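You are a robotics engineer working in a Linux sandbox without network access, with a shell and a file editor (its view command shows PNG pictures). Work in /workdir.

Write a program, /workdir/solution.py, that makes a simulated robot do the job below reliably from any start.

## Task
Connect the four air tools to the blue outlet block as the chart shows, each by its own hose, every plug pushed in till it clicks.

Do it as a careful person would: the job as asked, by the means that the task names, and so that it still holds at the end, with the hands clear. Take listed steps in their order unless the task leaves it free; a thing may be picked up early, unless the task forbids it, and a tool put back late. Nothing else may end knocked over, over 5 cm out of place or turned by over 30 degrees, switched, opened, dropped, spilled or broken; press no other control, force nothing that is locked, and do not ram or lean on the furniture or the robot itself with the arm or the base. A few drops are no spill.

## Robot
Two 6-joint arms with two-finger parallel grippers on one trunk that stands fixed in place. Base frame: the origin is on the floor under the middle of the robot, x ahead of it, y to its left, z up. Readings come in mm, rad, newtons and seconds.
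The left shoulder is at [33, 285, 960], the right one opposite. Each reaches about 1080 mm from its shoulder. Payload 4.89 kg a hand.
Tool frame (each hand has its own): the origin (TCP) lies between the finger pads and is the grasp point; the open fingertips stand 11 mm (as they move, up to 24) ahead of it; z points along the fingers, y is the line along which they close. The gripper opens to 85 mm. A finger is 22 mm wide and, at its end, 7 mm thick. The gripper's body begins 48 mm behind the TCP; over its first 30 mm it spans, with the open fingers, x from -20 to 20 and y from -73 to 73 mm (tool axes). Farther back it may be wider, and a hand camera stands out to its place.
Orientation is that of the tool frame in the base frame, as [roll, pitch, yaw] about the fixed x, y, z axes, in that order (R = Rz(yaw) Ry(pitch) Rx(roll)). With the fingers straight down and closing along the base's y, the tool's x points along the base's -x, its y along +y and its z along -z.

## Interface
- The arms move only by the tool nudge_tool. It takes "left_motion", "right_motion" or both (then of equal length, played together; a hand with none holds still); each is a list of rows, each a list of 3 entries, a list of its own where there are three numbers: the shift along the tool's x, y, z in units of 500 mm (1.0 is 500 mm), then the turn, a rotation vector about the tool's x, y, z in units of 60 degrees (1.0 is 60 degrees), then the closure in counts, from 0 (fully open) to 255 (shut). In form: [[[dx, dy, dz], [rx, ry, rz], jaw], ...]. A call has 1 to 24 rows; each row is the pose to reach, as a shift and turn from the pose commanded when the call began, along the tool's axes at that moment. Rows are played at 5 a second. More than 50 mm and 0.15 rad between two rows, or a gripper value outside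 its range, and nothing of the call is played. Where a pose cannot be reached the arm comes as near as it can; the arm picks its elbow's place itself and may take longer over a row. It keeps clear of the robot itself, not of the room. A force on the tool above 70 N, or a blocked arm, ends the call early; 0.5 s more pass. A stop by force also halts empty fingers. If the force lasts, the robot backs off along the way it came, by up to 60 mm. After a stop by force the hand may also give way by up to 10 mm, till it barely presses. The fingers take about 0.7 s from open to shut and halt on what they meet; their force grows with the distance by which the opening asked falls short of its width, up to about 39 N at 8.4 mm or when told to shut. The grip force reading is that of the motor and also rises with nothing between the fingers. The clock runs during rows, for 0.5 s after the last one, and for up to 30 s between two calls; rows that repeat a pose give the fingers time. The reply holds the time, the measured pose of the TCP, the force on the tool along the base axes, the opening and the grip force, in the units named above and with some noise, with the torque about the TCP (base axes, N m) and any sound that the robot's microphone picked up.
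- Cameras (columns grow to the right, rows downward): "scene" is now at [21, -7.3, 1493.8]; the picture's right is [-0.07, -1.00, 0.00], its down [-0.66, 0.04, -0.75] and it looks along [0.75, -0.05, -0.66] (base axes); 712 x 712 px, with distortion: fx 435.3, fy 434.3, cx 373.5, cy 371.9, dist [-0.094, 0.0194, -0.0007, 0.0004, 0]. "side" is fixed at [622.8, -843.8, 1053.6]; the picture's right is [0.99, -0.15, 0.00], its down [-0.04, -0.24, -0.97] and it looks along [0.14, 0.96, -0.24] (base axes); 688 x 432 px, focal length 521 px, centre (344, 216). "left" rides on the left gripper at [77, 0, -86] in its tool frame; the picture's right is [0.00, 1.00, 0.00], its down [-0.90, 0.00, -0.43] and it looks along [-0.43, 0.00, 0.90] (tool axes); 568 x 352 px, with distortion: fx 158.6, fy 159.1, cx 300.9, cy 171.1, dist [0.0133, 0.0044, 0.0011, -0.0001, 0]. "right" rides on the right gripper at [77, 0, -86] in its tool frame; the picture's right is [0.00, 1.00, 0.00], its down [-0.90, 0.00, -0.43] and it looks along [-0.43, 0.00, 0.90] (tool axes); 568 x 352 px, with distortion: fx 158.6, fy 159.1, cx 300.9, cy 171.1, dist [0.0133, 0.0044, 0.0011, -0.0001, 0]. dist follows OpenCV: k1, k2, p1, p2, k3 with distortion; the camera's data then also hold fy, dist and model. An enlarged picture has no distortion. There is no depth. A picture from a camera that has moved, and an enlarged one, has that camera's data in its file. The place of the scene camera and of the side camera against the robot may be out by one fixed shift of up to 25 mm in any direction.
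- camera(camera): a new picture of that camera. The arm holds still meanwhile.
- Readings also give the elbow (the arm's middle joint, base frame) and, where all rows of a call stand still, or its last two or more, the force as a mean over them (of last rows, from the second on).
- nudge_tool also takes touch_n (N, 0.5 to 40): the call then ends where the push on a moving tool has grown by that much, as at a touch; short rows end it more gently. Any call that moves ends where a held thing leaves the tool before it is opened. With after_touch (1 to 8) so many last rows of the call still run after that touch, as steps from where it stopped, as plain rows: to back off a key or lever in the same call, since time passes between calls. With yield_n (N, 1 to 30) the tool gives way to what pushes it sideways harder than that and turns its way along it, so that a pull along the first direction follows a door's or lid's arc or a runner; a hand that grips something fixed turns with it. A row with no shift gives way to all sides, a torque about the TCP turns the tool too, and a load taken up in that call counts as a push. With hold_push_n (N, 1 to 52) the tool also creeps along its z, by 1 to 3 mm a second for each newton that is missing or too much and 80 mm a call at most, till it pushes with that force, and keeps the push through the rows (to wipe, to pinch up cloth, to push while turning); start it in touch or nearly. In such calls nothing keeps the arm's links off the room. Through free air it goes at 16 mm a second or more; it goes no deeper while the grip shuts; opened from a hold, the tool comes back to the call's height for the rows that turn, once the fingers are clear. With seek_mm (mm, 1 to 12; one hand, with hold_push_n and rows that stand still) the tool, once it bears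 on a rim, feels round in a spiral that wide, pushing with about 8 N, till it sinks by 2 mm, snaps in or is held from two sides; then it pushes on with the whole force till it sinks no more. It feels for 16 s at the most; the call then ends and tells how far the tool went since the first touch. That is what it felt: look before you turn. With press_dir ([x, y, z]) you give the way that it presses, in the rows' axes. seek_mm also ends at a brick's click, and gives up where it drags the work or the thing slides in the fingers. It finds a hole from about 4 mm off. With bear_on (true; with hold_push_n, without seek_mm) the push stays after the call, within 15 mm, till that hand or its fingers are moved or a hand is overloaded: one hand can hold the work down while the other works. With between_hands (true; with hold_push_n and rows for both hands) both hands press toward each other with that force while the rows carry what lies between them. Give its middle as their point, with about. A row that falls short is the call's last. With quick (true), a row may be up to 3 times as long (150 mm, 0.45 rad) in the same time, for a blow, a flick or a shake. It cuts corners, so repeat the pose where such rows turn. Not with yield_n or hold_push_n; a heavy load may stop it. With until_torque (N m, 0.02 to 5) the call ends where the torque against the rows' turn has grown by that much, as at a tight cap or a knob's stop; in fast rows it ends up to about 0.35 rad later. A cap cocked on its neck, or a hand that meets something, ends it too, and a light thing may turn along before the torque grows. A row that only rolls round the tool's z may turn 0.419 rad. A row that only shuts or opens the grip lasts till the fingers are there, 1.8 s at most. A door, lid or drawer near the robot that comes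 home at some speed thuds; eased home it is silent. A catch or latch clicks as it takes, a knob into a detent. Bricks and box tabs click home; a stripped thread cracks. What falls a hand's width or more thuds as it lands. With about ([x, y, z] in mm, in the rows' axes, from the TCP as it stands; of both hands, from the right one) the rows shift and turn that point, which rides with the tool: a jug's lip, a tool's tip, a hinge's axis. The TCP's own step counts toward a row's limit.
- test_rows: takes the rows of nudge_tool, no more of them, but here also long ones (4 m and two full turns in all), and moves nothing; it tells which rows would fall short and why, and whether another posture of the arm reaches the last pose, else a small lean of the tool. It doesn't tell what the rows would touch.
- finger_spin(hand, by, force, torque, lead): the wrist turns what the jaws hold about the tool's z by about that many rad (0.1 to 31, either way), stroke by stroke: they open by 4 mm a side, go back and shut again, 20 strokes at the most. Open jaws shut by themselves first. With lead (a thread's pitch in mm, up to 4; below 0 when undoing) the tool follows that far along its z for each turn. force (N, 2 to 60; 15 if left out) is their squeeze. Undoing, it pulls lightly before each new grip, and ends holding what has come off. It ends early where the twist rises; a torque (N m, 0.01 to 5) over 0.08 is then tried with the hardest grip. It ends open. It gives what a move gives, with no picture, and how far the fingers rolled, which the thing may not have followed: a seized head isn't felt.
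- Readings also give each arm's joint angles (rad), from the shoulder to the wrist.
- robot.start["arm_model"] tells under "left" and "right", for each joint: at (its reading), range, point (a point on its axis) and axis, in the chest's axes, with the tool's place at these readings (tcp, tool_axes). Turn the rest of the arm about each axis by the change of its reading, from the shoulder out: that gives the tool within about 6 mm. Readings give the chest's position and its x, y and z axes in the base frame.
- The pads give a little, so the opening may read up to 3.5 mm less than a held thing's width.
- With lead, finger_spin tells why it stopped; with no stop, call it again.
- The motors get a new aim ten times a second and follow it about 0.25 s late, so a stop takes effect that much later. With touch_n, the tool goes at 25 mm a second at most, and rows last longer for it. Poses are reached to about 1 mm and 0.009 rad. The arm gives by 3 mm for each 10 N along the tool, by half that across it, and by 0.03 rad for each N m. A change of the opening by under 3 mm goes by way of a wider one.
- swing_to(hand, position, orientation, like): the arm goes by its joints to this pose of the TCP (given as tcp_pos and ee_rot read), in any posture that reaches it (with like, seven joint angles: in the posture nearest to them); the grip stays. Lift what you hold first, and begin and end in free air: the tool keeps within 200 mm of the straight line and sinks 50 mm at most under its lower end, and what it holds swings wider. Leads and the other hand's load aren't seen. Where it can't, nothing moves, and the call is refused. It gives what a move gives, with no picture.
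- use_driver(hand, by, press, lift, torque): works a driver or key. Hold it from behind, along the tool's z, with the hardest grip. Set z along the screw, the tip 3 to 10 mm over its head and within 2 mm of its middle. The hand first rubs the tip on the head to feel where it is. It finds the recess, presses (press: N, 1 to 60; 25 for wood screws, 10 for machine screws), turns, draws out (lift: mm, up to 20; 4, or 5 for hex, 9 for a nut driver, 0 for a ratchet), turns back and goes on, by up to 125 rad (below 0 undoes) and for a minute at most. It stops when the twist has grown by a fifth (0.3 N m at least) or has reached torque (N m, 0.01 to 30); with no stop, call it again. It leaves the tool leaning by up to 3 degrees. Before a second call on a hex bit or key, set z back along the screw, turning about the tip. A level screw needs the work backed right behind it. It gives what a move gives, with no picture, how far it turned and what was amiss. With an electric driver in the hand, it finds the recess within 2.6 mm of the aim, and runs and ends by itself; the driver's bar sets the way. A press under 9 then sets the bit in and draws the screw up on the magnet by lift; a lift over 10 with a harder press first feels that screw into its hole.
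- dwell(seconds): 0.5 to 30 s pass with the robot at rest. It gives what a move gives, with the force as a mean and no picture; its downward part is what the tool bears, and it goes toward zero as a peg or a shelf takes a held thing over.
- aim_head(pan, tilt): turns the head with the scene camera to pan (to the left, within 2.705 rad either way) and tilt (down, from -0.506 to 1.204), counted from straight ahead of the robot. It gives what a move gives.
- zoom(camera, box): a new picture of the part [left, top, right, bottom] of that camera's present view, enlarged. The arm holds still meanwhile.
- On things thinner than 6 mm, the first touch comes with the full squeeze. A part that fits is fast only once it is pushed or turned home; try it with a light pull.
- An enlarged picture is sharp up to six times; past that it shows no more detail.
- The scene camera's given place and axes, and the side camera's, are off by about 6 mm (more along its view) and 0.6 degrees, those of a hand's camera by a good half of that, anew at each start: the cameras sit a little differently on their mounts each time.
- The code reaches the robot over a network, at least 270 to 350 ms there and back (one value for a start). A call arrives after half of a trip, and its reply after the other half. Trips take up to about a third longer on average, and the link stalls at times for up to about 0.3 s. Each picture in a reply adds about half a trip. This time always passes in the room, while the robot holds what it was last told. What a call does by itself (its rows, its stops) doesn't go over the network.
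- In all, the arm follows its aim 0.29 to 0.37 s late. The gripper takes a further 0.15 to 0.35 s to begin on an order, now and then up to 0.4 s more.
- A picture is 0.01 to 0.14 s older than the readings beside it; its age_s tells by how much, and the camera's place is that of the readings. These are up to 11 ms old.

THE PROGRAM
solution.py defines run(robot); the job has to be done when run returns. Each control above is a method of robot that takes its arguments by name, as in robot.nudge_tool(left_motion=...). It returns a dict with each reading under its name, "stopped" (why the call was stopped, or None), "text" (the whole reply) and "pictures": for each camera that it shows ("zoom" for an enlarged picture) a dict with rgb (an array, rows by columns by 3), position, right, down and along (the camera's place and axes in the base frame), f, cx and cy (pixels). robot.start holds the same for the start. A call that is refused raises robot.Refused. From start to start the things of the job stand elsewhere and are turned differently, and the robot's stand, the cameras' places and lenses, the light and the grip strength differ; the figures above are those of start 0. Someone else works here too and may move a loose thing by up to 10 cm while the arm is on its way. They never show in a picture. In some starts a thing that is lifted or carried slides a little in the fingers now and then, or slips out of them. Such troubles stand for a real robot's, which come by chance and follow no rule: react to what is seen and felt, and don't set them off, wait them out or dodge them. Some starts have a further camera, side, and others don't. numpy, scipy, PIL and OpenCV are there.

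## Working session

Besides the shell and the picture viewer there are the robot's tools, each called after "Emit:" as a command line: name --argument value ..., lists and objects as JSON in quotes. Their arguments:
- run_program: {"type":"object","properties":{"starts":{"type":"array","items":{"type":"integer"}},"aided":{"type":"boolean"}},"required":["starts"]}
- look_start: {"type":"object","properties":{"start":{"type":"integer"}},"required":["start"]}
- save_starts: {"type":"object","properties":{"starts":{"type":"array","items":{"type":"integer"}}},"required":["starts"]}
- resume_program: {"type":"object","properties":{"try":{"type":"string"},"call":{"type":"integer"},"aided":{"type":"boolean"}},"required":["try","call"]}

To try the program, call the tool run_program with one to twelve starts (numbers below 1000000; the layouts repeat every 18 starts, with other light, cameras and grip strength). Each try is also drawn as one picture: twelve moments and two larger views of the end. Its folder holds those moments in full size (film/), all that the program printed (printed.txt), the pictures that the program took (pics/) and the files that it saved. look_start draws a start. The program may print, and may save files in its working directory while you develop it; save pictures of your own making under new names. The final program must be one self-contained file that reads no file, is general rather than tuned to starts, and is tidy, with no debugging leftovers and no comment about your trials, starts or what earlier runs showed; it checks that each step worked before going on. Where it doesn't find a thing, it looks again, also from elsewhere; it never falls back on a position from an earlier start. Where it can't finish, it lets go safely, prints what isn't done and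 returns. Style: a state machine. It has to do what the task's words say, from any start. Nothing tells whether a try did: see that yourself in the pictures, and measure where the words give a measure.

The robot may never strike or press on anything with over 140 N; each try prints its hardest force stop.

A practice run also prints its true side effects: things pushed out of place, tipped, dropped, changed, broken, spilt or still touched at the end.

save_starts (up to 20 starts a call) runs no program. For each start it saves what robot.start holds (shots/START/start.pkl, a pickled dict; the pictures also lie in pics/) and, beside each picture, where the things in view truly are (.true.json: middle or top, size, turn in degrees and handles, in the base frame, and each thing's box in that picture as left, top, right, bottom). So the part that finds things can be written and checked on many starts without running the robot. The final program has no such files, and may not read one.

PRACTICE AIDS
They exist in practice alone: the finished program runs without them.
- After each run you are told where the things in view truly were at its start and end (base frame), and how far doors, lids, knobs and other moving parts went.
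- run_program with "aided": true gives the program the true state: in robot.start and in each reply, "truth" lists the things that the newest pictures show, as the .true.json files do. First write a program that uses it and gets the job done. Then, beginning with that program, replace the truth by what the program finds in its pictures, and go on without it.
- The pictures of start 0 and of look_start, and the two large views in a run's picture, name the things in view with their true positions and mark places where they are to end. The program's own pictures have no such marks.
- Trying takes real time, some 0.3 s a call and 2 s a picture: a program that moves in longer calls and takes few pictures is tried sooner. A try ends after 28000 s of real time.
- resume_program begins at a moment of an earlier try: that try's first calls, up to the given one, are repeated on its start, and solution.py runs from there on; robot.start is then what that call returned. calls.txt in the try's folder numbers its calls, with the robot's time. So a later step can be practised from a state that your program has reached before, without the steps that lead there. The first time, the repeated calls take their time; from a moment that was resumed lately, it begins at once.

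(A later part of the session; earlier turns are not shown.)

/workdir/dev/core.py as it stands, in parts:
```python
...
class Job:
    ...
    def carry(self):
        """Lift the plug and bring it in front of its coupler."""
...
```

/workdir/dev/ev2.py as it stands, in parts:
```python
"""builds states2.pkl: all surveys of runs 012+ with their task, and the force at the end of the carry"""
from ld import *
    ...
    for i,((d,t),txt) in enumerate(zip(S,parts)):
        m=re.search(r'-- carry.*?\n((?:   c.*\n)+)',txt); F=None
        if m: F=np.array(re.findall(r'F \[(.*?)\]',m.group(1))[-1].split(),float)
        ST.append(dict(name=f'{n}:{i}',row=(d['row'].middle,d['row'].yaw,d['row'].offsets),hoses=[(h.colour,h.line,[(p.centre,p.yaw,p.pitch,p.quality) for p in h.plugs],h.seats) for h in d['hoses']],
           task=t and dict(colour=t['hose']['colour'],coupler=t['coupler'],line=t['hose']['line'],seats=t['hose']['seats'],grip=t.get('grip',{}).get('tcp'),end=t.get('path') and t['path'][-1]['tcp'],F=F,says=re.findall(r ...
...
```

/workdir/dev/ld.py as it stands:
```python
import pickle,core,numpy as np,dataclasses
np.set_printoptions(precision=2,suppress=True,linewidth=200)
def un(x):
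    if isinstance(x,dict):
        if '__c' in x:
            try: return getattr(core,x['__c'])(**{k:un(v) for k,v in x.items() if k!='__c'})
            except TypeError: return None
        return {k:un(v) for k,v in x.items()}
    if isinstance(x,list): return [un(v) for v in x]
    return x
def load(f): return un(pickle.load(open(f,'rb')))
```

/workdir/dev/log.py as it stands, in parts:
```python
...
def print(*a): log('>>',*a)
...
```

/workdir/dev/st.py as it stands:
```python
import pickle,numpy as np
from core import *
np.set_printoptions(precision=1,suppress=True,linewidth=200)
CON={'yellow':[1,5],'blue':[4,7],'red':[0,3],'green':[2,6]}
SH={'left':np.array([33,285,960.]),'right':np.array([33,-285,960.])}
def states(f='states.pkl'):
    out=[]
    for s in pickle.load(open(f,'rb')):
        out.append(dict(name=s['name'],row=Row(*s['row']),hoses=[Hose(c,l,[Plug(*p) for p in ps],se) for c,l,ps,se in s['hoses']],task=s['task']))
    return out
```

Emit:
run_program --starts '[54,59,60,61,62,63,65,67,68,69,70,71]'

```text
start 54: the program ran to its end; ended at 561 s after 279 calls; force stops 0; side effects: none; picture: runs/015_start54/film.png
truly, at the start (base frame, mm): yellow air hose middle [849.0, -77.0, 743.0]; yellow plug middle [812.0, 159.0, 747.0], turned 72.0 degrees; yellow plug middle [865.0, -316.0, 747.0], turned 56.0 degrees; blue air hose middle [711.0, -135.0, 743.0]; blue plug middle [696.0, 105.0, 747.0], turned 33.0 degrees; blue plug middle [727.0, -374.0, 747.0], turned 107.0 degrees; red air hose middle [861.0, 81.0, 743.0]; red plug middle [834.0, 320.0, 747.0], turned 107.0 degrees; red plug middle [889.0, -157.0, 747.0], turned 114.0 degrees; green air hose middle [788.0, -8.0, 743.0]; green plug middle [729.0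, 224.0, 747.0], turned 159.0 degrees; green plug middle [848.0, -241.0, 747.0], turned 143.0 degrees
truly, at the end (base frame, mm): yellow air hose middle [789.0, -44.0, 761.0]; yellow plug middle [871.0, 120.0, 785.0], turned -90.0 degrees; yellow plug middle [871.0, -115.0, 785.0], turned 91.0 degrees; blue air hose middle [769.0, -122.0, 763.0]; blue plug middle [871.0, -65.0, 785.0], turned 54.0 degrees; blue plug middle [870.0, -264.0, 785.0], turned -119.0 degrees; red air hose middle [758.0, 106.0, 763.0]; red plug middle [870.0, 186.0, 785.0], turned -74.0 degrees; red plug middle [870.0, -15.0, 784.0], turned -110.0 degrees; green air hose middle [759.0, -83.0, 761.0]; green plug middle [870.0, 35.0, 786.0], turned -121.0 degrees; green plug middle [870.0, -200.0, 784.0], turned 94.0 degrees
clicked 8 tasks 11 extra {3: 3} real 870

start 59: the program ran to its end; ended at 642 s after 304 calls; force stops 0; side effects: none; picture: runs/015_start59/film.png
truly, at the start (base frame, mm): yellow air hose middle [788.0, 164.0, 744.0]; yellow plug middle [726.0, 395.0, 747.0], turned 170.0 degrees; yellow plug middle [877.0, -57.0, 748.0], turned -56.0 degrees; blue air hose middle [701.0, 54.0, 743.0]; blue plug middle [705.0, 294.0, 747.0], turned 30.0 degrees; blue plug middle [697.0, -186.0, 747.0], turned 101.0 degrees; red air hose middle [839.0, 11.0, 743.0]; red plug middle [840.0, 250.0, 747.0], turned -154.0 degrees; red plug middle [845.0, -228.0, 747.0], turned -154.0 degrees; green air hose middle [733.0, -13.0, 743.0]; green plug middle [753.0, 226.0, 747.0], turned 121.0 degrees; green plug middle [712.0, -252.0, 747.0], turned 120.0 degrees
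truly, at the end (base frame, mm): yellow air hose middle [765.0, 77.0, 764.0]; yellow plug middle [871.0, 220.0, 784.0], turned -86.0 degrees; yellow plug middle [871.0, -15.0, 784.0], turned 154.0 degrees; blue air hose middle [755.0, -67.0, 762.0]; blue plug middle [871.0, 35.0, 785.0], turned -27.0 degrees; blue plug middle [871.0, -165.0, 785.0], turned -132.0 degrees; red air hose middle [757.0, 175.0, 760.0]; red plug middle [871.0, 285.0, 784.0], turned -53.0 degrees; red plug middle [871.0, 85.0, 784.0], turned 152.0 degrees; green air hose middle [760.0, 26.0, 760.0]; green plug middle [871.0, 135.0, 785.0], turned -89.0 degrees; green plug middle [870.0, -100.0, 784.0], turned -176.0 degrees; clamp flange middle [848.0, -650.0, 861.0], turned -90.0 degrees; clogged brush middle [848.0, -650.0, 844.0], turned -90.0 degrees
clicked 8 tasks 13 extra {5: 1, 3: 2, 2: 2} real 1014

start 60: the program ran to its end; ended at 507 s after 259 calls; force stops 0; side effects: none; picture: runs/015_start60/film.png
truly, at the start (base frame, mm): yellow air hose middle [820.0, -155.0, 743.0]; yellow plug middle [809.0, 84.0, 747.0], turned 31.0 degrees; yellow plug middle [830.0, -395.0, 747.0], turned 59.0 degrees; blue air hose middle [664.0, -121.0, 743.0]; blue plug middle [653.0, 118.0, 747.0], turned 32.0 degrees; blue plug middle [676.0, -361.0, 747.0], turned 106.0 degrees; red air hose middle [750.0, 47.0, 743.0]; red plug middle [750.0, 287.0, 747.0], turned 118.0 degrees; red plug middle [752.0, -193.0, 747.0], turned 125.0 degrees; green air hose middle [694.0, 33.0, 743.0]; green plug middle [705.0, 273.0, 747.0], turned 143.0 degrees; green plug middle [683.0, -206.0, 747.0], turned 133.0 degrees
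truly, at the end (base frame, mm): yellow air hose middle [708.0, 1.0, 761.0]; yellow plug middle [821.0, 120.0, 785.0], turned -3.0 degrees; yellow plug middle [821.0, -115.0, 785.0], turned -156.0 degrees; blue air hose middle [705.0, -163.0, 760.0]; blue plug middle [821.0, -65.0, 784.0], turned -35.0 degrees; blue plug middle [821.0, -265.0, 785.0], turned 139.0 degrees; red air hose middle [703.0, 85.0, 762.0]; red plug middle [821.0, 185.0, 785.0], turned -59.0 degrees; red plug middle [820.0, -14.0, 785.0], turned -67.0 degrees; green air hose middle [707.0, -86.0, 766.0]; green plug middle [821.0, 35.0, 785.0], turned -76.0 degrees; green plug middle [821.0, -200.0, 785.0], turned -153.0 degrees; clamp flange middle [798.0, -750.0, 861.0], turned -90.0 degrees; clogged brush middle [798.0, -750.0, 844.0], turned -90.0 degrees; scrap tray middle [838.0, -550.0, 755.0], turned -90.0 degrees
clicked 8 tasks 10 extra {0: 1, 1: 1} real 785

start 61: the program ran to its end; ended at 1063 s after 544 calls; force stops 0; side effects: none; picture: runs/015_start61/film.png
truly, at the start (base frame, mm): yellow air hose middle [783.0, -81.0, 744.0]; yellow plug middle [818.0, 155.0, 747.0], turned -99.0 degrees; yellow plug middle [758.0, -319.0, 747.0], turned 177.0 degrees; blue air hose middle [704.0, -6.0, 744.0]; blue plug middle [653.0, 227.0, 747.0], turned 13.0 degrees; blue plug middle [751.0, -240.0, 747.0], turned -170.0 degrees; red air hose middle [763.0, 169.0, 743.0]; red plug middle [698.0, 398.0, 747.0], turned -7.0 degrees; red plug middle [834.0, -60.0, 747.0], turned -110.0 degrees; green air hose middle [720.0, 95.0, 744.0]; green plug middle [761.0, 331.0, 747.0], turned -104.0 degrees; green plug middle [696.0, -144.0, 747.0], turned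 16.0 degrees
truly, at the end (base frame, mm): yellow air hose middle [677.0, 237.0, 780.0]; yellow plug middle [820.0, 220.0, 784.0], turned -85.0 degrees; yellow plug middle [559.0, 242.0, 615.0], turned -156.0 degrees; blue air hose middle [712.0, -36.0, 766.0]; blue plug middle [820.0, 36.0, 785.0], turned 35.0 degrees; blue plug middle [821.0, -165.0, 785.0], turned -92.0 degrees; red air hose middle [710.0, 166.0, 761.0]; red plug middle [821.0, 285.0, 785.0], turned -89.0 degrees; red plug middle [821.0, 84.0, 785.0], turned -98.0 degrees; green air hose middle [708.0, 16.0, 762.0]; green plug middle [821.0, 135.0, 784.0], turned -27.0 degrees; green plug middle [820.0, -100.0, 786.0], turned -26.0 degrees; clamp flange middle [798.0, -650.0, 861.0], turned -90.0 degrees; clogged brush middle [798.0, -650.0, 844.0], turned -90.0 degrees; scrap tray middle [838.0, -450.0, 755.0], turned -90.0 degrees
clicked 7 tasks 24 extra {1: 4, 3: 1, 5: 10, 6: 1} real 1577

start 62: the program ran to its end; ended at 462 s after 236 calls; force stops 0; side effects: none; picture: runs/015_start62/film.png
truly, at the start (base frame, mm): yellow air hose middle [760.0, 2.0, 744.0]; yellow plug middle [738.0, 240.0, 747.0], turned 174.0 degrees; yellow plug middle [782.0, -236.0, 747.0], turned -4.0 degrees; blue air hose middle [722.0, 163.0, 743.0]; blue plug middle [728.0, 402.0, 747.0], turned -13.0 degrees; blue plug middle [752.0, -70.0, 748.0], turned -68.0 degrees; red air hose middle [758.0, 43.0, 743.0]; red plug middle [776.0, 281.0, 747.0], turned -154.0 degrees; red plug middle [737.0, -195.0, 747.0], turned 175.0 degrees; green air hose middle [627.0, 87.0, 743.0]; green plug middle [613.0, 327.0, 747.0], turned 149.0 degrees; green plug middle [641.0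, -152.0, 747.0], turned 139.0 degrees; scrap tray middle [788.0, -450.0, 755.0], turned -90.0 degrees; clamp flange middle [748.0, -650.0, 861.0], turned -90.0 degrees
truly, at the end (base frame, mm): yellow air hose middle [660.0, 106.0, 767.0]; yellow plug middle [771.0, 220.0, 784.0], turned 86.0 degrees; yellow plug middle [771.0, -15.0, 785.0], turned -28.0 degrees; blue air hose middle [681.0, -26.0, 771.0]; blue plug middle [771.0, 35.0, 784.0], turned 21.0 degrees; blue plug middle [771.0, -165.0, 785.0], turned -91.0 degrees; red air hose middle [661.0, 163.0, 764.0]; red plug middle [771.0, 285.0, 785.0], turned -83.0 degrees; red plug middle [770.0, 84.0, 786.0], turned 88.0 degrees; green air hose middle [657.0, 20.0, 766.0]; green plug middle [771.0, 135.0, 784.0], turned 24.0 degrees; green plug middle [771.0, -100.0, 784.0], turned 141.0 degrees; clamp flange middle [748.0, -650.0, 861.0], turned -90.0 degrees; clogged brush middle [748.0, -650.0, 844.0], turned -90.0 degrees; scrap tray middle [788.0, -450.0, 755.0], turned -90.0 degrees
clicked 8 tasks 8 extra {} real 787

start 63: the program ran to its end; ended at 587 s after 306 calls; force stops 0; side effects: none; picture: runs/015_start63/film.png
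truly, at the start (base frame, mm): yellow air hose middle [784.0, -83.0, 743.0]; yellow plug middle [800.0, 156.0, 747.0], turned 25.0 degrees; yellow plug middle [768.0, -322.0, 747.0], turned 55.0 degrees; blue air hose middle [646.0, 66.0, 743.0]; blue plug middle [645.0, 306.0, 747.0], turned 30.0 degrees; blue plug middle [647.0, -174.0, 747.0], turned 104.0 degrees; red air hose middle [744.0, 27.0, 743.0]; red plug middle [724.0, 263.0, 747.0], turned -9.0 degrees; red plug middle [753.0, -210.0, 747.0], turned -147.0 degrees; green air hose middle [711.0, -66.0, 744.0]; green plug middle [754.0, 166.0, 748.0], turned -112.0 degrees; green plug middle [709.0, -304.0, 747.0], turned 0.0 degrees
truly, at the end (base frame, mm): yellow air hose middle [712.0, 71.0, 762.0]; yellow plug middle [820.0, 170.0, 784.0], turned -86.0 degrees; yellow plug middle [820.0, -64.0, 785.0], turned 144.0 degrees; blue air hose middle [711.0, -93.0, 760.0]; blue plug middle [821.0, -15.0, 784.0], turned 11.0 degrees; blue plug middle [820.0, -215.0, 785.0], turned 118.0 degrees; red air hose middle [727.0, 95.0, 762.0]; red plug middle [821.0, 235.0, 784.0], turned 39.0 degrees; red plug middle [821.0, 34.0, 785.0], turned 47.0 degrees; green air hose middle [708.0, -30.0, 762.0]; green plug middle [821.0, 85.0, 785.0], turned 28.0 degrees; green plug middle [821.0, -150.0, 785.0], turned -147.0 degrees; clamp flange middle [798.0, -700.0, 861.0], turned -90.0 degrees; clogged brush middle [798.0, -700.0, 844.0], turned -90.0 degrees; scrap tray middle [838.0, -500.0, 755.0], turned -90.0 degrees
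clicked 8 tasks 11 extra {6: 3} real 932

start 65: the program ran to its end; ended at 447 s after 234 calls; force stops 0; side effects: none; picture: runs/015_start65/film.png
truly, at the start (base frame, mm): yellow air hose middle [702.0, 192.0, 743.0]; yellow plug middle [718.0, 431.0, 747.0], turned 64.0 degrees; yellow plug middle [703.0, -47.0, 747.0], turned 115.0 degrees; blue air hose middle [667.0, -5.0, 743.0]; blue plug middle [661.0, 235.0, 747.0], turned 35.0 degrees; blue plug middle [673.0, -244.0, 747.0], turned 102.0 degrees; red air hose middle [719.0, 82.0, 744.0]; red plug middle [660.0, 312.0, 747.0], turned -65.0 degrees; red plug middle [744.0, -155.0, 747.0], turned 10.0 degrees; green air hose middle [615.0, 142.0, 743.0]; green plug middle [604.0, 382.0, 747.0], turned 149.0 degrees; green plug middle [627.0, -97.0, 747.0], turned 139.0 degrees
truly, at the end (base frame, mm): yellow air hose middle [658.0, 154.0, 760.0]; yellow plug middle [771.0, 270.0, 784.0], turned 56.0 degrees; yellow plug middle [770.0, 35.0, 784.0], turned 94.0 degrees; blue air hose middle [658.0, 4.0, 763.0]; blue plug middle [770.0, 85.0, 784.0], turned 45.0 degrees; blue plug middle [770.0, -115.0, 784.0], turned -112.0 degrees; red air hose middle [665.0, 202.0, 763.0]; red plug middle [771.0, 335.0, 785.0], turned 2.0 degrees; red plug middle [770.0, 135.0, 784.0], turned 96.0 degrees; green air hose middle [668.0, 41.0, 765.0]; green plug middle [771.0, 185.0, 785.0], turned -88.0 degrees; green plug middle [771.0, -50.0, 785.0], turned -91.0 degrees; clamp flange middle [748.0, -600.0, 861.0], turned -90.0 degrees; clogged brush middle [748.0, -600.0, 844.0], turned -90.0 degrees; scrap tray middle [788.0, -400.0, 755.0], turned -90.0 degrees
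clicked 8 tasks 8 extra {} real 719

start 67: the program ran to its end; ended at 523 s after 263 calls; force stops 0; side effects: none; picture: runs/015_start67/film.png
truly, at the start (base frame, mm): yellow air hose middle [810.0, -67.0, 743.0]; yellow plug middle [809.0, 173.0, 747.0], turned 28.0 degrees; yellow plug middle [810.0, -307.0, 747.0], turned 57.0 degrees; blue air hose middle [652.0, -56.0, 743.0]; blue plug middle [643.0, 183.0, 747.0], turned 32.0 degrees; blue plug middle [661.0, -296.0, 747.0], turned 106.0 degrees; red air hose middle [778.0, 88.0, 743.0]; red plug middle [764.0, 327.0, 747.0], turned 122.0 degrees; red plug middle [793.0, -151.0, 747.0], turned 128.0 degrees; green air hose middle [697.0, -63.0, 743.0]; green plug middle [690.0, 177.0, 747.0], turned 147.0 degrees; green plug middle [703.0, -302.0, 747.0], turned 137.0 degrees; scrap tray middle [838.0, -500.0, 755.0], turned -90.0 degrees
truly, at the end (base frame, mm): yellow air hose middle [710.0, 62.0, 762.0]; yellow plug middle [821.0, 170.0, 785.0], turned -89.0 degrees; yellow plug middle [821.0, -65.0, 785.0], turned -135.0 degrees; blue air hose middle [712.0, -89.0, 762.0]; blue plug middle [821.0, -15.0, 785.0], turned 32.0 degrees; blue plug middle [820.0, -215.0, 784.0], turned -128.0 degrees; red air hose middle [711.0, 111.0, 763.0]; red plug middle [821.0, 235.0, 784.0], turned 33.0 degrees; red plug middle [820.0, 34.0, 784.0], turned 96.0 degrees; green air hose middle [707.0, -32.0, 763.0]; green plug middle [821.0, 85.0, 784.0], turned -88.0 degrees; green plug middle [821.0, -150.0, 785.0], turned -91.0 degrees; clamp flange middle [798.0, -700.0, 861.0], turned -90.0 degrees; clogged brush middle [798.0, -700.0, 844.0], turned -90.0 degrees;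 scrap tray middle [838.0, -500.0, 755.0], turned -90.0 degrees
clicked 8 tasks 10 extra {2: 1, 1: 1} real 818

start 68: the program ran to its end; ended at 561 s after 277 calls; force stops 0; side effects: none; picture: runs/015_start68/film.png
truly, at the start (base frame, mm): yellow air hose middle [808.0, -35.0, 743.0]; yellow plug middle [775.0, 202.0, 747.0], turned 36.0 degrees; yellow plug middle [842.0, -273.0, 747.0], turned 65.0 degrees; blue air hose middle [747.0, 39.0, 743.0]; blue plug middle [755.0, 279.0, 747.0], turned 28.0 degrees; blue plug middle [740.0, -201.0, 747.0], turned 102.0 degrees; red air hose middle [854.0, 56.0, 743.0]; red plug middle [869.0, 295.0, 747.0], turned 115.0 degrees; red plug middle [839.0, -184.0, 747.0], turned 121.0 degrees; green air hose middle [709.0, 40.0, 743.0]; green plug middle [722.0, 280.0, 747.0], turned 143.0 degrees; green plug middle [697.0, -199.0, 747.0], turned 133.0 degrees
truly, at the end (base frame, mm): yellow air hose middle [758.0, 153.0, 760.0]; yellow plug middle [871.0, 270.0, 784.0], turned -21.0 degrees; yellow plug middle [871.0, 35.0, 784.0], turned 143.0 degrees; blue air hose middle [763.0, 13.0, 763.0]; blue plug middle [871.0, 85.0, 785.0], turned 24.0 degrees; blue plug middle [871.0, -115.0, 785.0], turned 176.0 degrees; red air hose middle [762.0, 215.0, 760.0]; red plug middle [871.0, 335.0, 784.0], turned -86.0 degrees; red plug middle [871.0, 135.0, 785.0], turned 78.0 degrees; green air hose middle [758.0, 65.0, 763.0]; green plug middle [871.0, 185.0, 786.0], turned 158.0 degrees; green plug middle [871.0, -50.0, 785.0], turned -157.0 degrees; clamp flange middle [848.0, -600.0, 861.0], turned -90.0 degrees; clogged brush middle [848.0, -600.0, 844.0], turned -90.0 degrees
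clicked 8 tasks 11 extra {3: 1, 2: 2} real 894

start 69: the program ran to its end; ended at 576 s after 297 calls; force stops 0; side effects: none; picture: runs/015_start69/film.png
truly, at the start (base frame, mm): yellow air hose middle [750.0, -26.0, 744.0]; yellow plug middle [771.0, 213.0, 748.0], turned -98.0 degrees; yellow plug middle [735.0, -265.0, 747.0], turned 73.0 degrees; blue air hose middle [639.0, -76.0, 743.0]; blue plug middle [585.0, 156.0, 747.0], turned 11.0 degrees; blue plug middle [698.0, -308.0, 747.0], turned 15.0 degrees; red air hose middle [762.0, 107.0, 743.0]; red plug middle [762.0, 346.0, 747.0], turned -113.0 degrees; red plug middle [762.0, -133.0, 747.0], turned -127.0 degrees; green air hose middle [644.0, 59.0, 748.0]; green plug middle [624.0, 298.0, 747.0], turned -173.0 degrees; green plug middle [655.0, -181.0, 747.0], turned -1.0 degrees
truly, at the end (base frame, mm): yellow air hose middle [683.0, 60.0, 764.0]; yellow plug middle [770.0, 220.0, 784.0], turned -83.0 degrees; yellow plug middle [770.0, -13.0, 785.0], turned 76.0 degrees; blue air hose middle [667.0, -26.0, 763.0]; blue plug middle [771.0, 35.0, 784.0], turned 86.0 degrees; blue plug middle [770.0, -164.0, 785.0], turned 88.0 degrees; red air hose middle [721.0, 118.0, 769.0]; red plug middle [771.0, 284.0, 785.0], turned -11.0 degrees; red plug middle [770.0, 84.0, 785.0], turned 94.0 degrees; green air hose middle [660.0, 20.0, 768.0]; green plug middle [770.0, 135.0, 786.0], turned 90.0 degrees; green plug middle [771.0, -100.0, 784.0], turned 89.0 degrees; clamp flange middle [748.0, -650.0, 861.0], turned -90.0 degrees; clogged brush middle [748.0, -650.0, 844.0], turned -90.0 degrees; scrap tray middle [788.0, -450.0, 755.0], turned -90.0 degrees
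clicked 8 tasks 11 extra {3: 2, 1: 1} real 943

start 70: the program ran to its end; ended at 727 s after 345 calls; force stops 0; side effects: none; picture: runs/015_start70/film.png
truly, at the start (base frame, mm): yellow air hose middle [766.0, 139.0, 743.0]; yellow plug middle [766.0, 378.0, 747.0], turned 91.0 degrees; yellow plug middle [770.0, -101.0, 747.0], turned 4.0 degrees; blue air hose middle [695.0, 106.0, 746.0]; blue plug middle [697.0, 344.0, 747.0], turned 177.0 degrees; blue plug middle [757.0, -120.0, 747.0], turned 27.0 degrees; red air hose middle [866.0, 121.0, 743.0]; red plug middle [865.0, 361.0, 747.0], turned 118.0 degrees; red plug middle [867.0, -119.0, 747.0], turned 125.0 degrees; green air hose middle [711.0, 16.0, 746.0]; green plug middle [743.0, 254.0, 747.0], turned 173.0 degrees; green plug middle [692.0, -222.0, 747.0], turned -3.0 degrees
truly, at the end (base frame, mm): yellow air hose middle [765.0, 128.0, 768.0]; yellow plug middle [870.0, 220.0, 785.0], turned -99.0 degrees; yellow plug middle [870.0, -15.0, 784.0], turned -94.0 degrees; blue air hose middle [769.0, -31.0, 767.0]; blue plug middle [870.0, 36.0, 785.0], turned 87.0 degrees; blue plug middle [870.0, -165.0, 784.0], turned 91.0 degrees; red air hose middle [757.0, 174.0, 759.0]; red plug middle [871.0, 285.0, 784.0], turned -26.0 degrees; red plug middle [871.0, 84.0, 785.0], turned 120.0 degrees; green air hose middle [759.0, 16.0, 761.0]; green plug middle [870.0, 135.0, 784.0], turned 88.0 degrees; green plug middle [870.0, -100.0, 784.0], turned 91.0 degrees; clamp flange middle [848.0, -650.0, 861.0], turned -90.0 degrees; clogged brush middle [848.0, -650.0, 844.0], turned -90.0 degrees
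clicked 8 tasks 15 extra {3: 2, 0: 1, 5: 4} real 1055

start 71: the program ran to its end; ended at 550 s after 286 calls; force stops 0; side effects: none; picture: runs/015_start71/film.png
truly, at the start (base frame, mm): yellow air hose middle [840.0, -103.0, 746.0]; yellow plug middle [842.0, 137.0, 747.0], turned -1.0 degrees; yellow plug middle [833.0, -343.0, 747.0], turned 179.0 degrees; blue air hose middle [692.0, -94.0, 743.0]; blue plug middle [685.0, 146.0, 747.0], turned 31.0 degrees; blue plug middle [700.0, -333.0, 747.0], turned 105.0 degrees; red air hose middle [816.0, 54.0, 746.0]; red plug middle [774.0, 290.0, 747.0], turned -160.0 degrees; red plug middle [865.0, -180.0, 747.0], turned -73.0 degrees; green air hose middle [778.0, 39.0, 743.0]; green plug middle [837.0, 271.0, 747.0], turned 159.0 degrees; green plug middle [727.0, -195.0, 747.0], turned 177.0 degrees
truly, at the end (base frame, mm): yellow air hose middle [781.0, -31.0, 760.0]; yellow plug middle [870.0, 120.0, 784.0], turned -88.0 degrees; yellow plug middle [870.0, -113.0, 785.0], turned -98.0 degrees; blue air hose middle [770.0, -125.0, 762.0]; blue plug middle [871.0, -65.0, 785.0], turned 79.0 degrees; blue plug middle [870.0, -264.0, 785.0], turned 111.0 degrees; red air hose middle [821.0, 21.0, 777.0]; red plug middle [871.0, 184.0, 785.0], turned -89.0 degrees; red plug middle [870.0, -16.0, 785.0], turned 92.0 degrees; green air hose middle [759.0, -78.0, 760.0]; green plug middle [870.0, 35.0, 784.0], turned 15.0 degrees; green plug middle [871.0, -200.0, 784.0], turned -96.0 degrees
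clicked 8 tasks 11 extra {0: 1, 1: 2} real 935
```

```bash
cd /workdir/dev; cp -r ../src ../old/src_015; OMP_NUM_THREADS=1 python top.py 15.61:0:23; grep -E "TASK|>>|stopped in" ../runs/015_start61/log.txt | cut -c1-150 | head -80
```

```text
>> Couplers for each hose, counted from the left: {'yellow': [1, 5], 'blue': [4, 7], 'red': [0, 3], 'green': [2, 6]}
   TASK blue 4 left tilt 0 lean 0 firm place [-7.  0. 17.] [-179.3  160.8   24. ]  
   c28 t39 l 13 {'touch_n': 8.0} [654.  218.4 764.1] e [ 0.4 -1.1  2.5] F [ 0.5 -0.8  0.8] gap 21.2 stopped in row 13 (left hand): the force on the to
>> The blue hose has clicked into coupler 4.
   TASK yellow 1 left tilt 0 lean -30 light place [ 7.  0. 24.] [-24.7 105.3  27.8]  
   >> aside to [-140.9   86.6   28.8]
   c59 t104 l 14 {'touch_n': 6.0} [692.3 146.3 771.1] e [ 1.  -0.1  2.1] F [0.1 0.  0.5] gap 13.3 stopped in row 14 (left hand): the force on the tool
   TASK yellow 1 left tilt 0 lean 0 firm place [-7.  0. 17.] [-142.9   72.8   24. ]  
>> The yellow hose has clicked into coupler 1.
   TASK blue 7 right tilt 0 lean 0 firm place [-7.  0. 17.] [ -83.5 -342.5   24. ]  
   c95 t175 r 12 {'touch_n': 8.0} [ 749.8 -283.2  764.1] e [ 0.4 -0.6  2.5] F [ 0.2 -0.9  0. ] gap 20.3 stopped in row 12 (right hand): the force on t
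>> The blue hose has clicked into coupler 7.
   TASK green 2 left tilt 0 lean 0 firm place [-7.  0. 17.] [-74.5 264.5  24. ]  
>> The green hose has clicked into coupler 2.
   TASK red 3 right tilt 0 lean 30 light place [-7.  0. 24.] [ -12.7 -115.2   27.8]  
   >> aside to [ -51.3 -113.2   30. ]
   c152 t293 r 14 {'touch_n': 6.0} [782.5 -52.7 771.7] e [1.4 0.5 1.6] F [ 0.4 -0.4  0.6] gap 13.6 stopped in row 14 (right hand): the force on the to
   TASK red 3 left tilt 0 lean 0 firm place [-7.  0. 17.] [ -53.7 -113.2   24. ]  
>> The red hose has clicked into coupler 3.
   TASK yellow 5 right tilt 0 lean 15 firm place [-7.   0.  20.5] [-106.4 -228.4   26.8]  
   c187 t361 r 13 {'touch_n': 8.0} [ 727.2 -167.8  767.2] e [0.5 0.4 2.7] F [ 0.9 -0.1  0.1] gap 20.5 stopped in row 13 (right hand): the force on the
   c191 t368 r 20 {'touch_n': 6.0} [ 718.5 -169.   795.7] e [ -70.5 -153.8   -8.7] F [-0.1  0.7 -0.5] gap 0.0 stopped in row 3 (right hand): the held 
>> The yellow hose: the plug slipped out.
   TASK green 6 right tilt 0 lean 0 firm place [-7.  0. 17.] [-130.4 -260.7   24. ]  
   c201 t388 r 13 {'touch_n': 8.0} [ 701.  -199.4  764.1] e [-1.   0.6  2.5] F [0.1 0.3 0.4] gap 20.2 stopped in row 13 (right hand): the force on the
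   c205 t399 r 19 {'touch_n': 6.0} [ 749.6 -144.4  828.1] e [-40.  -44.1  27.2] F [ 0.6 -0.7 -0.3] gap 0.0 stopped in row 12 (right hand): the held th
>> The green hose: the plug slipped out.
   TASK red 0 left tilt 0 lean 0 firm place [-7.  0. 17.] [-140.  375.   24.]  
>> The red hose has clicked into coupler 0.
   TASK yellow 5 left tilt 0 lean 0 hose place [ 0.  0. 21.] [-128.5   93.8   40.5]  DRAW to [-128.5  198.8   40.5]
   TASK green 6 right tilt 0 lean 0 firm place [-7.  0. 17.] [-125.5  -95.    24. ]  
>> The green hose has clicked into coupler 6.
   TASK yellow 5 left tilt 0 lean 0 hose place [ 0.  0. 21.] [-141.9  195.5   48.5]  DRAW to [-111.9  225.5   48.5]
   TASK yellow 5 left tilt 0 lean 0 hose place [ 0.  0. 21.] [-196.3   59.9   24. ]  DRAW to [-151.2  224.9   24. ]
   TASK yellow 1 left tilt 0 lean 0 firm place [-7.  0. 17.] [-21.  160.6  60.9] INMOUTH 
>> The yellow hose has clicked into coupler 1.
   TASK yellow 5 left tilt 0 lean 0 hose place [ 0.  0. 21.] [-178.2  167.9   47.7]  DRAW to [-118.2  227.8   47.7]
   TASK yellow 5 left tilt 0 lean 0 hose place [ 0.  0. 21.] [-168.7  212.3   56.2]  DRAW to [-63.8  47.2  56.2]
   TASK yellow 5 left tilt 0 lean 0 hose place [ 0.  0. 21.] [-155.4  118.    82. ]  DRAW to [-65.3 253.   82. ]
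   TASK yellow 1 left tilt 0 lean 0 firm place [-7.  0. 17.] [-21.7 161.1  61.1] INMOUTH 
>> The yellow hose has clicked into coupler 1.
   TASK yellow 5 left tilt 0 lean 0 hose place [ 0.  0. 21.] [-144.6  190.    96.1]  DRAW to [-54.7  70.   96.1]
   TASK yellow 5 left tilt 0 lean 0 hose place [ 0.  0. 21.] [-131.7  156.7  115.7]  DRAW to [-41.6 231.6 115.7]
   TASK yellow 5 left tilt 0 lean 0 hose place [ 0.  0. 21.] [-116.9  191.4  130.5]  DRAW to [-26.9 221.3 130.5]
   TASK yellow 5 left tilt 0 lean 0 hose place [ 0.  0. 21.] [-100.1  184.9  143.9]  DRAW to [-25.1 229.8 143.9]
   c509 t1002 l 8 {'touch_n': 6.0} [804.4 288.6 900.8] e [-2.6 -1.2 -1.2] F [-2.8 -3.3 -4.6] gap 4.2 stopped in row 8 (left hand): the force on the to
   TASK yellow 1 left tilt 0 lean 0 firm place [-7.  0. 17.] [-21.5 161.1  61.7] INMOUTH 
>> The yellow hose has clicked into coupler 1.
>> The yellow hose is NOT in couplers [5].
>> The blue hose is connected.
>> The red hose is connected.
>> The green hose is connected.
```

View /workdir/dev/a.png

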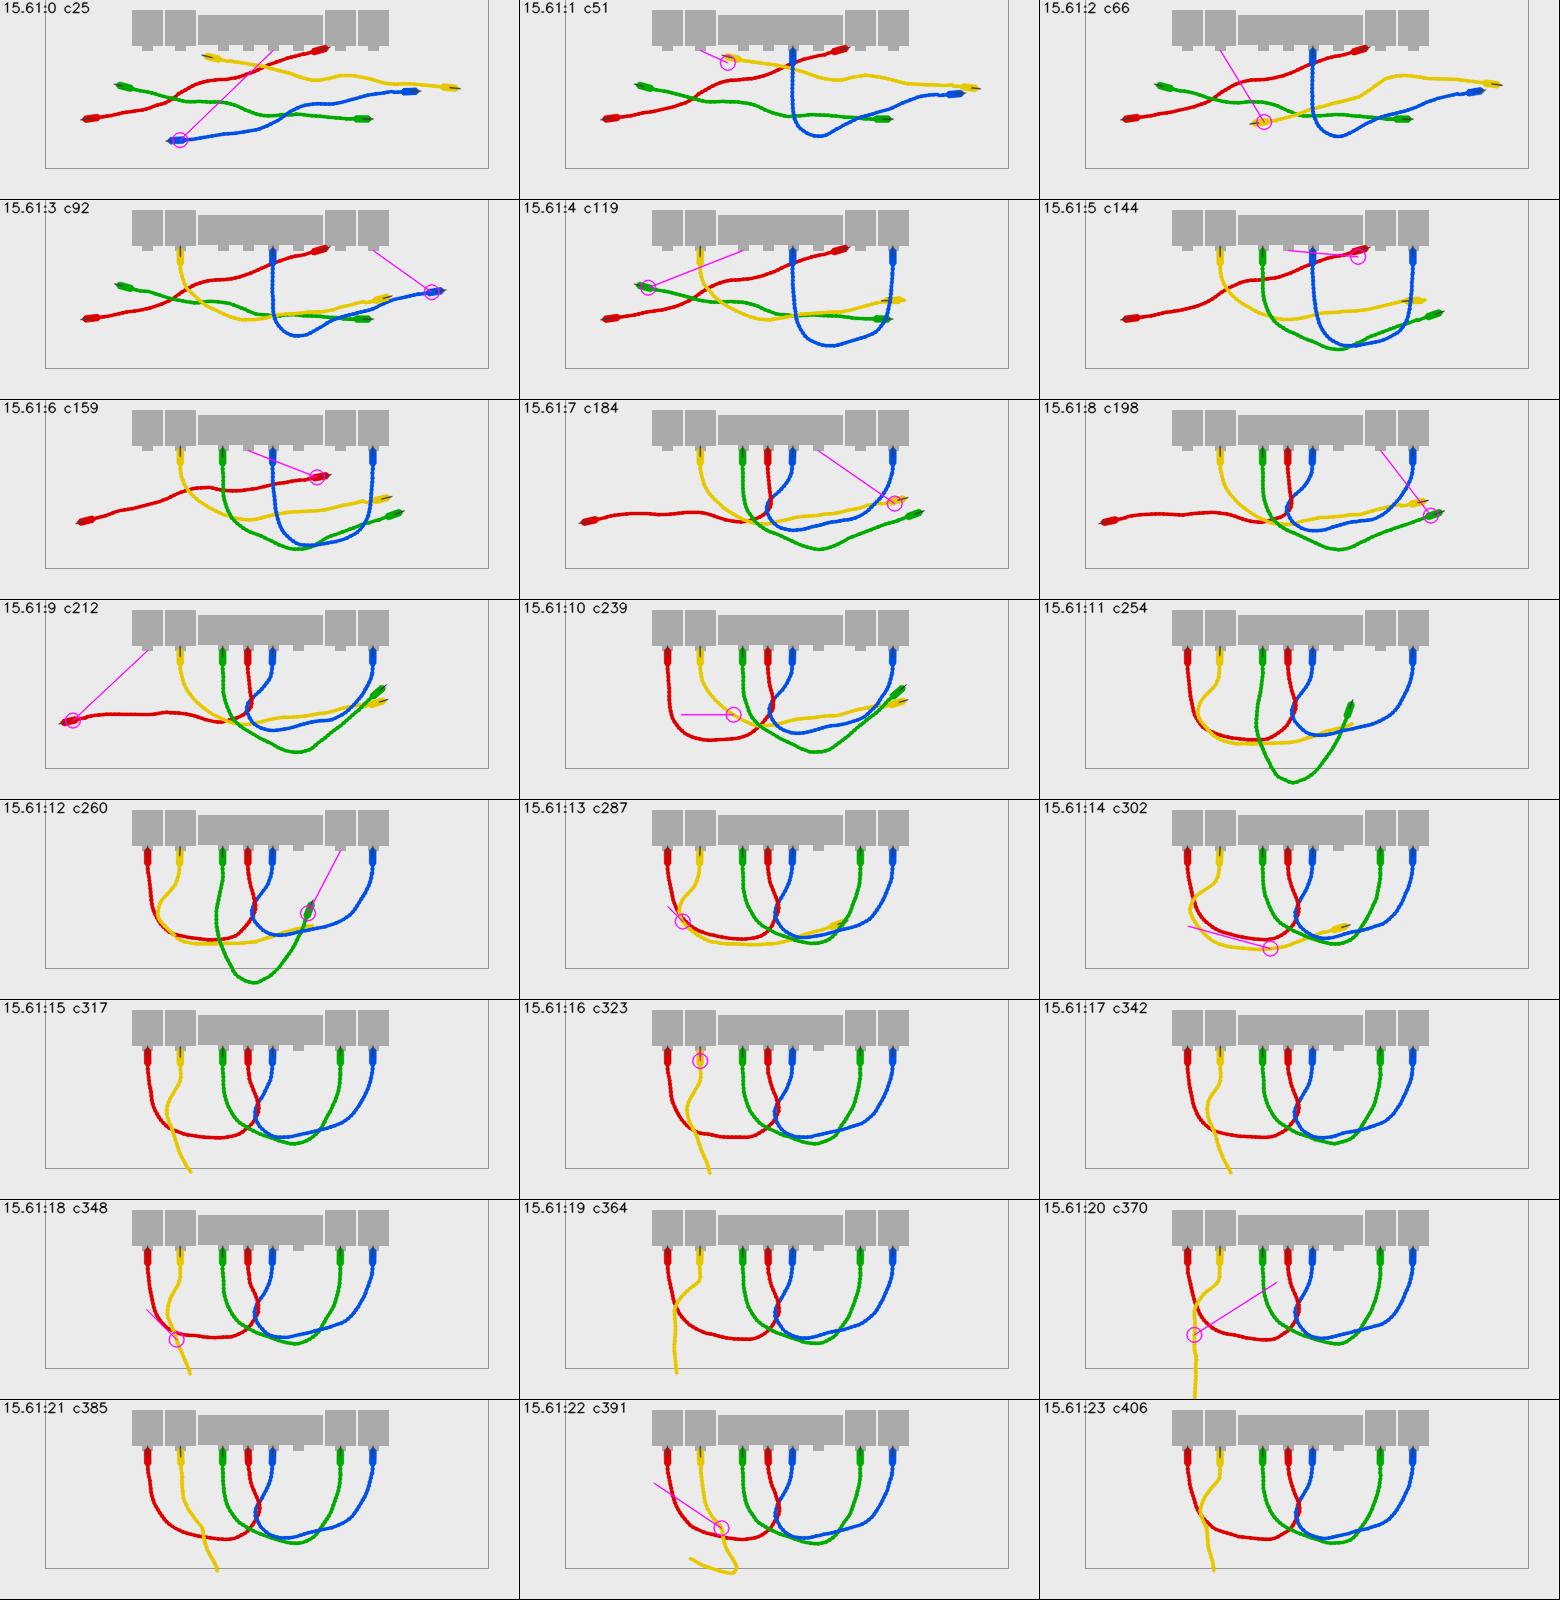

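```bash
cd /workdir/dev; OMP_NUM_THREADS=1 python ev2.py; cat > t23.py <<'E'
from st import *
import re,sys
S=states('states2.pkl'); C=Counter()
for s in S:
    t=s['task']
    if not t: continue
    txt=t['txt']; m=re.search(r'-- carry.*?\n((?:   c.*\n)+)',txt)
    if m:
        g='touch_n' in m.group(1); sl='slipped' in txt or 'shifted' in txt
        C[s['name'][:2],'guard' if g else 'free','T' if t['seats'][1] is not None else '-',sl]+=1
    if s['name'].startswith(sys.argv[1]) and not s['name'].startswith('15.61') and ('DRAW' in txt or 'INMOUTH' in txt or any('clicked' not in x and 'connected' not in x and 'aside' not in x for x in t['says'])):
        print(s['name'],'T' if t['seats'][1] is not None else '-',re.sub(r' +',' ',re.search(r'TASK (.*)',txt).group(1)),[x for x in t['says'] if 'connected' not in x], 'SNAG' if re.search(r"-- (lay_down|carry).*\n.*\n.*stopped in.*force",txt) else '')
for k in sorted(C): print(k,C[k])
E
OMP_NUM_THREADS=1 python t23.py 15; grep -h "the held" ../runs/01[2-5]*/log.txt | cut -c1-130
```

```text
671
15.54:6 - red 3 left tilt 0 lean 0 hose place [ 0. 0. 21.] [-39.9 256.3 24. ] DRAW to [-129.9 256.5 24. ] [] 
15.54:8 T red 3 left tilt 0 lean 0 hose place [ 0. 0. 21.] [-135.5 82.3 24. ] DRAW to [-135.3 232.3 24. ] [] 
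15.54:9 T red 3 left tilt 0 lean 0 hose place [ 0. 0. 21.] [-187.1 195.7 24. ] DRAW to [-171.9 330.7 24. ] [] 
15.59:10 T green 2 right tilt 0 lean 0 hose place [ 0. 0. 21.] [-163.4 -92.1 24.1] DRAW to [-163.3 -137.1 24.1] [] 
15.60:6 T red 0 left tilt 0 lean 0 firm place [-7. 0. 17.] [-72.2 365.8 24. ]  ['The red hose: the plug slipped out.'] 
15.60:8 T yellow 1 left tilt 0 lean 0 hose place [ 0. 0. 21.] [-124.8 122.5 24. ] DRAW to [-184.9 107.7 24. ] [] 
15.63:7 T green 6 right tilt 0 lean 0 firm place [-7. 0. 17.] [-129.1 -278.4 24. ]  ['The green hose: the plug came out again.'] 
15.63:8 T green 6 right tilt 0 lean 0 hose place [ 0. 0. 21.] [-189.4 -97.8 24. ] DRAW to [-159.6 -7.7 24. ] [] 
15.67:3 - green 2 left tilt 0 lean 0 firm place [-7. 0. 17.] [-142.6 160.5 24. ]  ['The green hose: the plug slipped out.'] 
15.68:6 - green 2 left tilt 0 lean 0 firm place [-7. 0. 17.] [-163.2 162. 24. ]  ['The green hose: the plug slipped out.'] 
15.69:6 T red 3 right tilt 0 lean 0 firm place [-7. 0. 17.] [-122.4 -174.1 37.3]  ["The red hose: the plug didn't snap in."] 
15.69:9 T yellow 1 left tilt 0 lean 0 hose place [ 0. 0. 21.] [-99.7 -31. 24. ] DRAW to [ -99.9 -106. 24. ] [] 
15.70:1 - red 3 left tilt 0 lean 0 hose place [ 0. 0. 21.] [-17. 261.1 24. ] DRAW to [-47. 306.2 24. ] [] 
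15.70:8 T red 0 left tilt 0 lean 0 firm place [-7. 0. 17.] [-44.3 380.8 24. ]  ['The red hose: the plug slipped out.'] 
15.70:10 T yellow 5 left tilt 0 lean 0 hose place [ 0. 0. 21.] [-156. 111.9 27.9] DRAW to [-155.9 141.9 27.9] [] 
15.70:11 T yellow 5 left tilt 0 lean 0 hose place [ 0. 0. 21.] [-157.1 142.4 31.6] DRAW to [-142.1 187.4 31.6] [] 
15.70:13 T yellow 5 left tilt 0 lean 0 hose place [ 0. 0. 21.] [-199.9 128.7 24. ] DRAW to [-94.8 308.6 24. ] [] 
15.71:7 T yellow 1 left tilt 0 lean 0 hose place [ 0. 0. 21.] [-44.1 131.5 26.5] DRAW to [-104.1 146.3 26.5] [] SNAG
15.71:8 T yellow 1 left tilt 0 lean 0 hose place [ 0. 0. 21.] [-63.6 139.6 24.2] DRAW to [-93.6 139.5 24.2] [] 
15.71:9 T red 0 left tilt 0 lean 0 firm place [-7. 0. 17.] [-22. 223.5 61.8] INMOUTH  ['The red hose has clicked into coupler 0.'] 
('12', 'free', '-', False) 26
('12', 'free', '-', True) 1
('12', 'free', 'T', False) 21
('12', 'free', 'T', True) 4
('13', 'free', '-', False) 45
('13', 'free', '-', True) 3
('13', 'free', 'T', False) 36
('13', 'free', 'T', True) 1
('14', 'free', '-', False) 48
('14', 'free', '-', True) 3
('14', 'free', 'T', False) 49
('14', 'free', 'T', True) 1
('15', 'free', '-', False) 48
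('15', 'free', '-', True) 2
('15', 'guard', 'T', False) 49
('15', 'guard', 'T', True) 4
   c209 t382 l 19  [825.8  43.  830.8] e [ -3.2 -41.9  28.1] F [ 0.  -0.4  0. ] gap 0.1 stopped in row 15 (left hand): the held th
   c243 t442 r 20  [ 760.9 -212.8  827.8] e [-22.4 -48.   27.1] F [ 0.4  0.  -0.5] gap 0.0 stopped in row 15 (right hand): the hel
   c114 t216 l 21  [716.7 150.7 828.5] e [-120.7  115.8   26.7] F [-0.8  0.2 -0.4] gap 0.3 stopped in row 8 (left hand): the held 
   c300 t572 l 9  [708.8 462.2 827.3] e [-34.4  38.4  -1.8] F [0.  0.6 1. ] gap 0.0 stopped in row 8 (left hand): the held thing l
   c114 t200 l 24  [734.4 201.2 828.9] e [-102.2  166.8   27. ] F [0.  0.2 0.7] gap 0.0 stopped in row 8 (left hand): the held thi
   c126 t227 l 20  [775.6 195.9 829. ] e [-14.   60.5  28.2] F [-0.2  0.9 -0.6] gap 0.0 stopped in row 15 (left hand): the held th
   c56 t95 l 24  [733.7 147.9 826.2] e [ -5.4 113.8  17. ] F [-0.2 -0.6 -0.4] gap 0.1 stopped in row 19 (left hand): the held thin
   c183 t357 l 18 {'touch_n': 6.0} [760.1 321.3 828.8] e [-28.7 136.7  27.9] F [ 0.4 -0.7  0.2] gap 0.0 stopped in row 6 (left han
   c191 t368 r 20 {'touch_n': 6.0} [ 718.5 -169.   795.7] e [ -70.5 -153.8   -8.7] F [-0.1  0.7 -0.5] gap 0.0 stopped in row 3 (ri
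   c205 t399 r 19 {'touch_n': 6.0} [ 749.6 -144.4  828.1] e [-40.  -44.1  27.2] F [ 0.6 -0.7 -0.3] gap 0.0 stopped in row 12 (righ
   c108 t198 l 22  [710.7 151.2 827.1] e [-78.6  65.6  26.1] F [ 0.9 -0.5 -0.7] gap 0.0 stopped in row 10 (left hand): the held th
   c176 t351 l 20  [791.9 216.9 829.7] e [-48.6  32.3  28.7] F [-0.3 -0.1  0.1] gap 0.0 stopped in row 14 (left hand): the held th
   c216 t436 l 18 {'touch_n': 6.0} [839.5 438.4 809. ] e [ -0.6 154.3   8.2] F [0.4 0.1 0.5] gap 0.0 stopped in row 3 (left hand):
```

```bash
cd /workdir/dev; OMP_NUM_THREADS=1 python top.py 15.54:5:10 15.70:9:14 15.63:7:9 15.71:5:10; grep -A32 "TASK green 6" ../runs/015_start63/log.txt | sed -n 1,34p | cut -c1-140
```

```text
   TASK green 6 right tilt 0 lean 0 firm place [-7.  0. 17.] [-129.1 -278.4   24. ]  
-- approach c216 t400
   fit approach [-0.5 -0.1  0.1] dyaw -0.01 dpitch -0.00 q 0.82
-- take c218 t406
   c219 t410 r 13 {'touch_n': 8.0} [ 702.3 -266.5  764.2] e [-0.   1.   2.3] F [-0.9  0.8  2.3] gap 20.9   
   c220 t411 r 2  [ 702.2 -266.6  764.2] e [-0.1  0.9 -0.3] F [-1.2  0.5  2.5] gap 20.9   
   c221 t414 r 3  [ 702.3 -266.6  764.4] e [-0.   0.9 -0.1] F [-0.6 -0.   2.9] gap 15.6   
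   place [-7.8 -0.  16.3] grip 40.2
-- carry c221 t414
   c222 t415 r 1  [ 702.  -267.5  766.4] e [-0.3 -0.  -1.1] F [-0.2  0.9  0.1] gap 15.6   
   c223 t426 r 19 {'touch_n': 6.0} [ 788.8 -150.1  799.4] e [ 0.7 -0.1 -1.6] F [ 0.1 -0.1  0.1] gap 15.6   
-- line_up c223 t426
   fit line_up [-1.6 -0.5  0. ] dyaw -0.00 dpitch 0.00 q 0.68
   c225 t428 r 3  [ 797.6 -150.5  801.2] e [-0.3 -0.7  0.2] F [-0.1  0.7 -1.2] gap 15.6   
   place [-7.  -0.2 16.3] grip 40.3
-- push c225 t428
   c226 t430 r 4  [ 802.5 -150.   802.1] e [-0.6 -0.8  1.5] F [-1.2  0.6  1.3] gap 15.6   
   c227 t431 r 3  [ 803.6 -150.   802.3] e [-1.7 -1.1  2.1] F [-3.2 -0.1  3.2] gap 15.6   
   c228 t433 r 3  [ 805.2 -149.8  802.2] e [-2.3 -1.   2. ] F [-5.9 -2.5  4.4] gap 15.6   
   c229 t434 r 3  [ 806.8 -150.1  802.4] e [-2.9 -0.6  1.9] F [-10.5  -1.1   5.5] gap 15.6   
   c230 t436 r 3  [ 807.5 -149.9  802.2] e [-4.4 -0.3  1.2] F [-13.7  -1.5   5.9] gap 15.6   
   c231 t438 r 3  [ 808.2 -149.9  802.5] e [-5.9  0.   0.7] F [-16.2  -1.5   5. ] gap 15.6   
   c232 t439 r 3  [ 812.  -150.1  802.4] e [-4.3  0.2  0.3] F [-12.3   1.1   3.8] gap 15.6  snap 
   c233 t441 r 3  [ 812.2 -150.   802.5] e [-6.3 -0.2  0.3] F [-18.3  -1.5   4.7] gap 15.6   
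-- try_pull c233 t441
   c234 t443 r 6  [ 812.  -150.1  802.2] e [-1.9 -0.3  0. ] F [-2.7  0.1  1.9] gap 15.6   
   c235 t445 r 4  [ 812.  -150.1  802.2] e [ 0.2 -0.3  0. ] F [ 0.9  0.5 -2.5] gap 15.6   
   c236 t446 r 3  [ 811.8 -150.2  802.1] e [ 1.  -0.4 -0.1] F [ 6.6  2.5 -4.3] gap 15.6   
   c237 t448 r 3  [ 811.8 -150.2  802.1] e [ 0.3 -0.4 -0.1] F [ 6.8  2.6 -4.6] gap 15.6   
   c238 t450 r 3  [ 811.9 -150.1  802.2] e [-0.4 -0.3  0. ] F [ 0.6  0.8 -2.7] gap 15.6   
>> The green hose: the plug came out again.
   c239 t452 r 5  [ 784.1 -150.2  801.5] e [-0.8 -0.4  0.5] F [ 0.  -0.4 -0.5] gap 15.6  pop 
-- lay_down c239 t452
--
```

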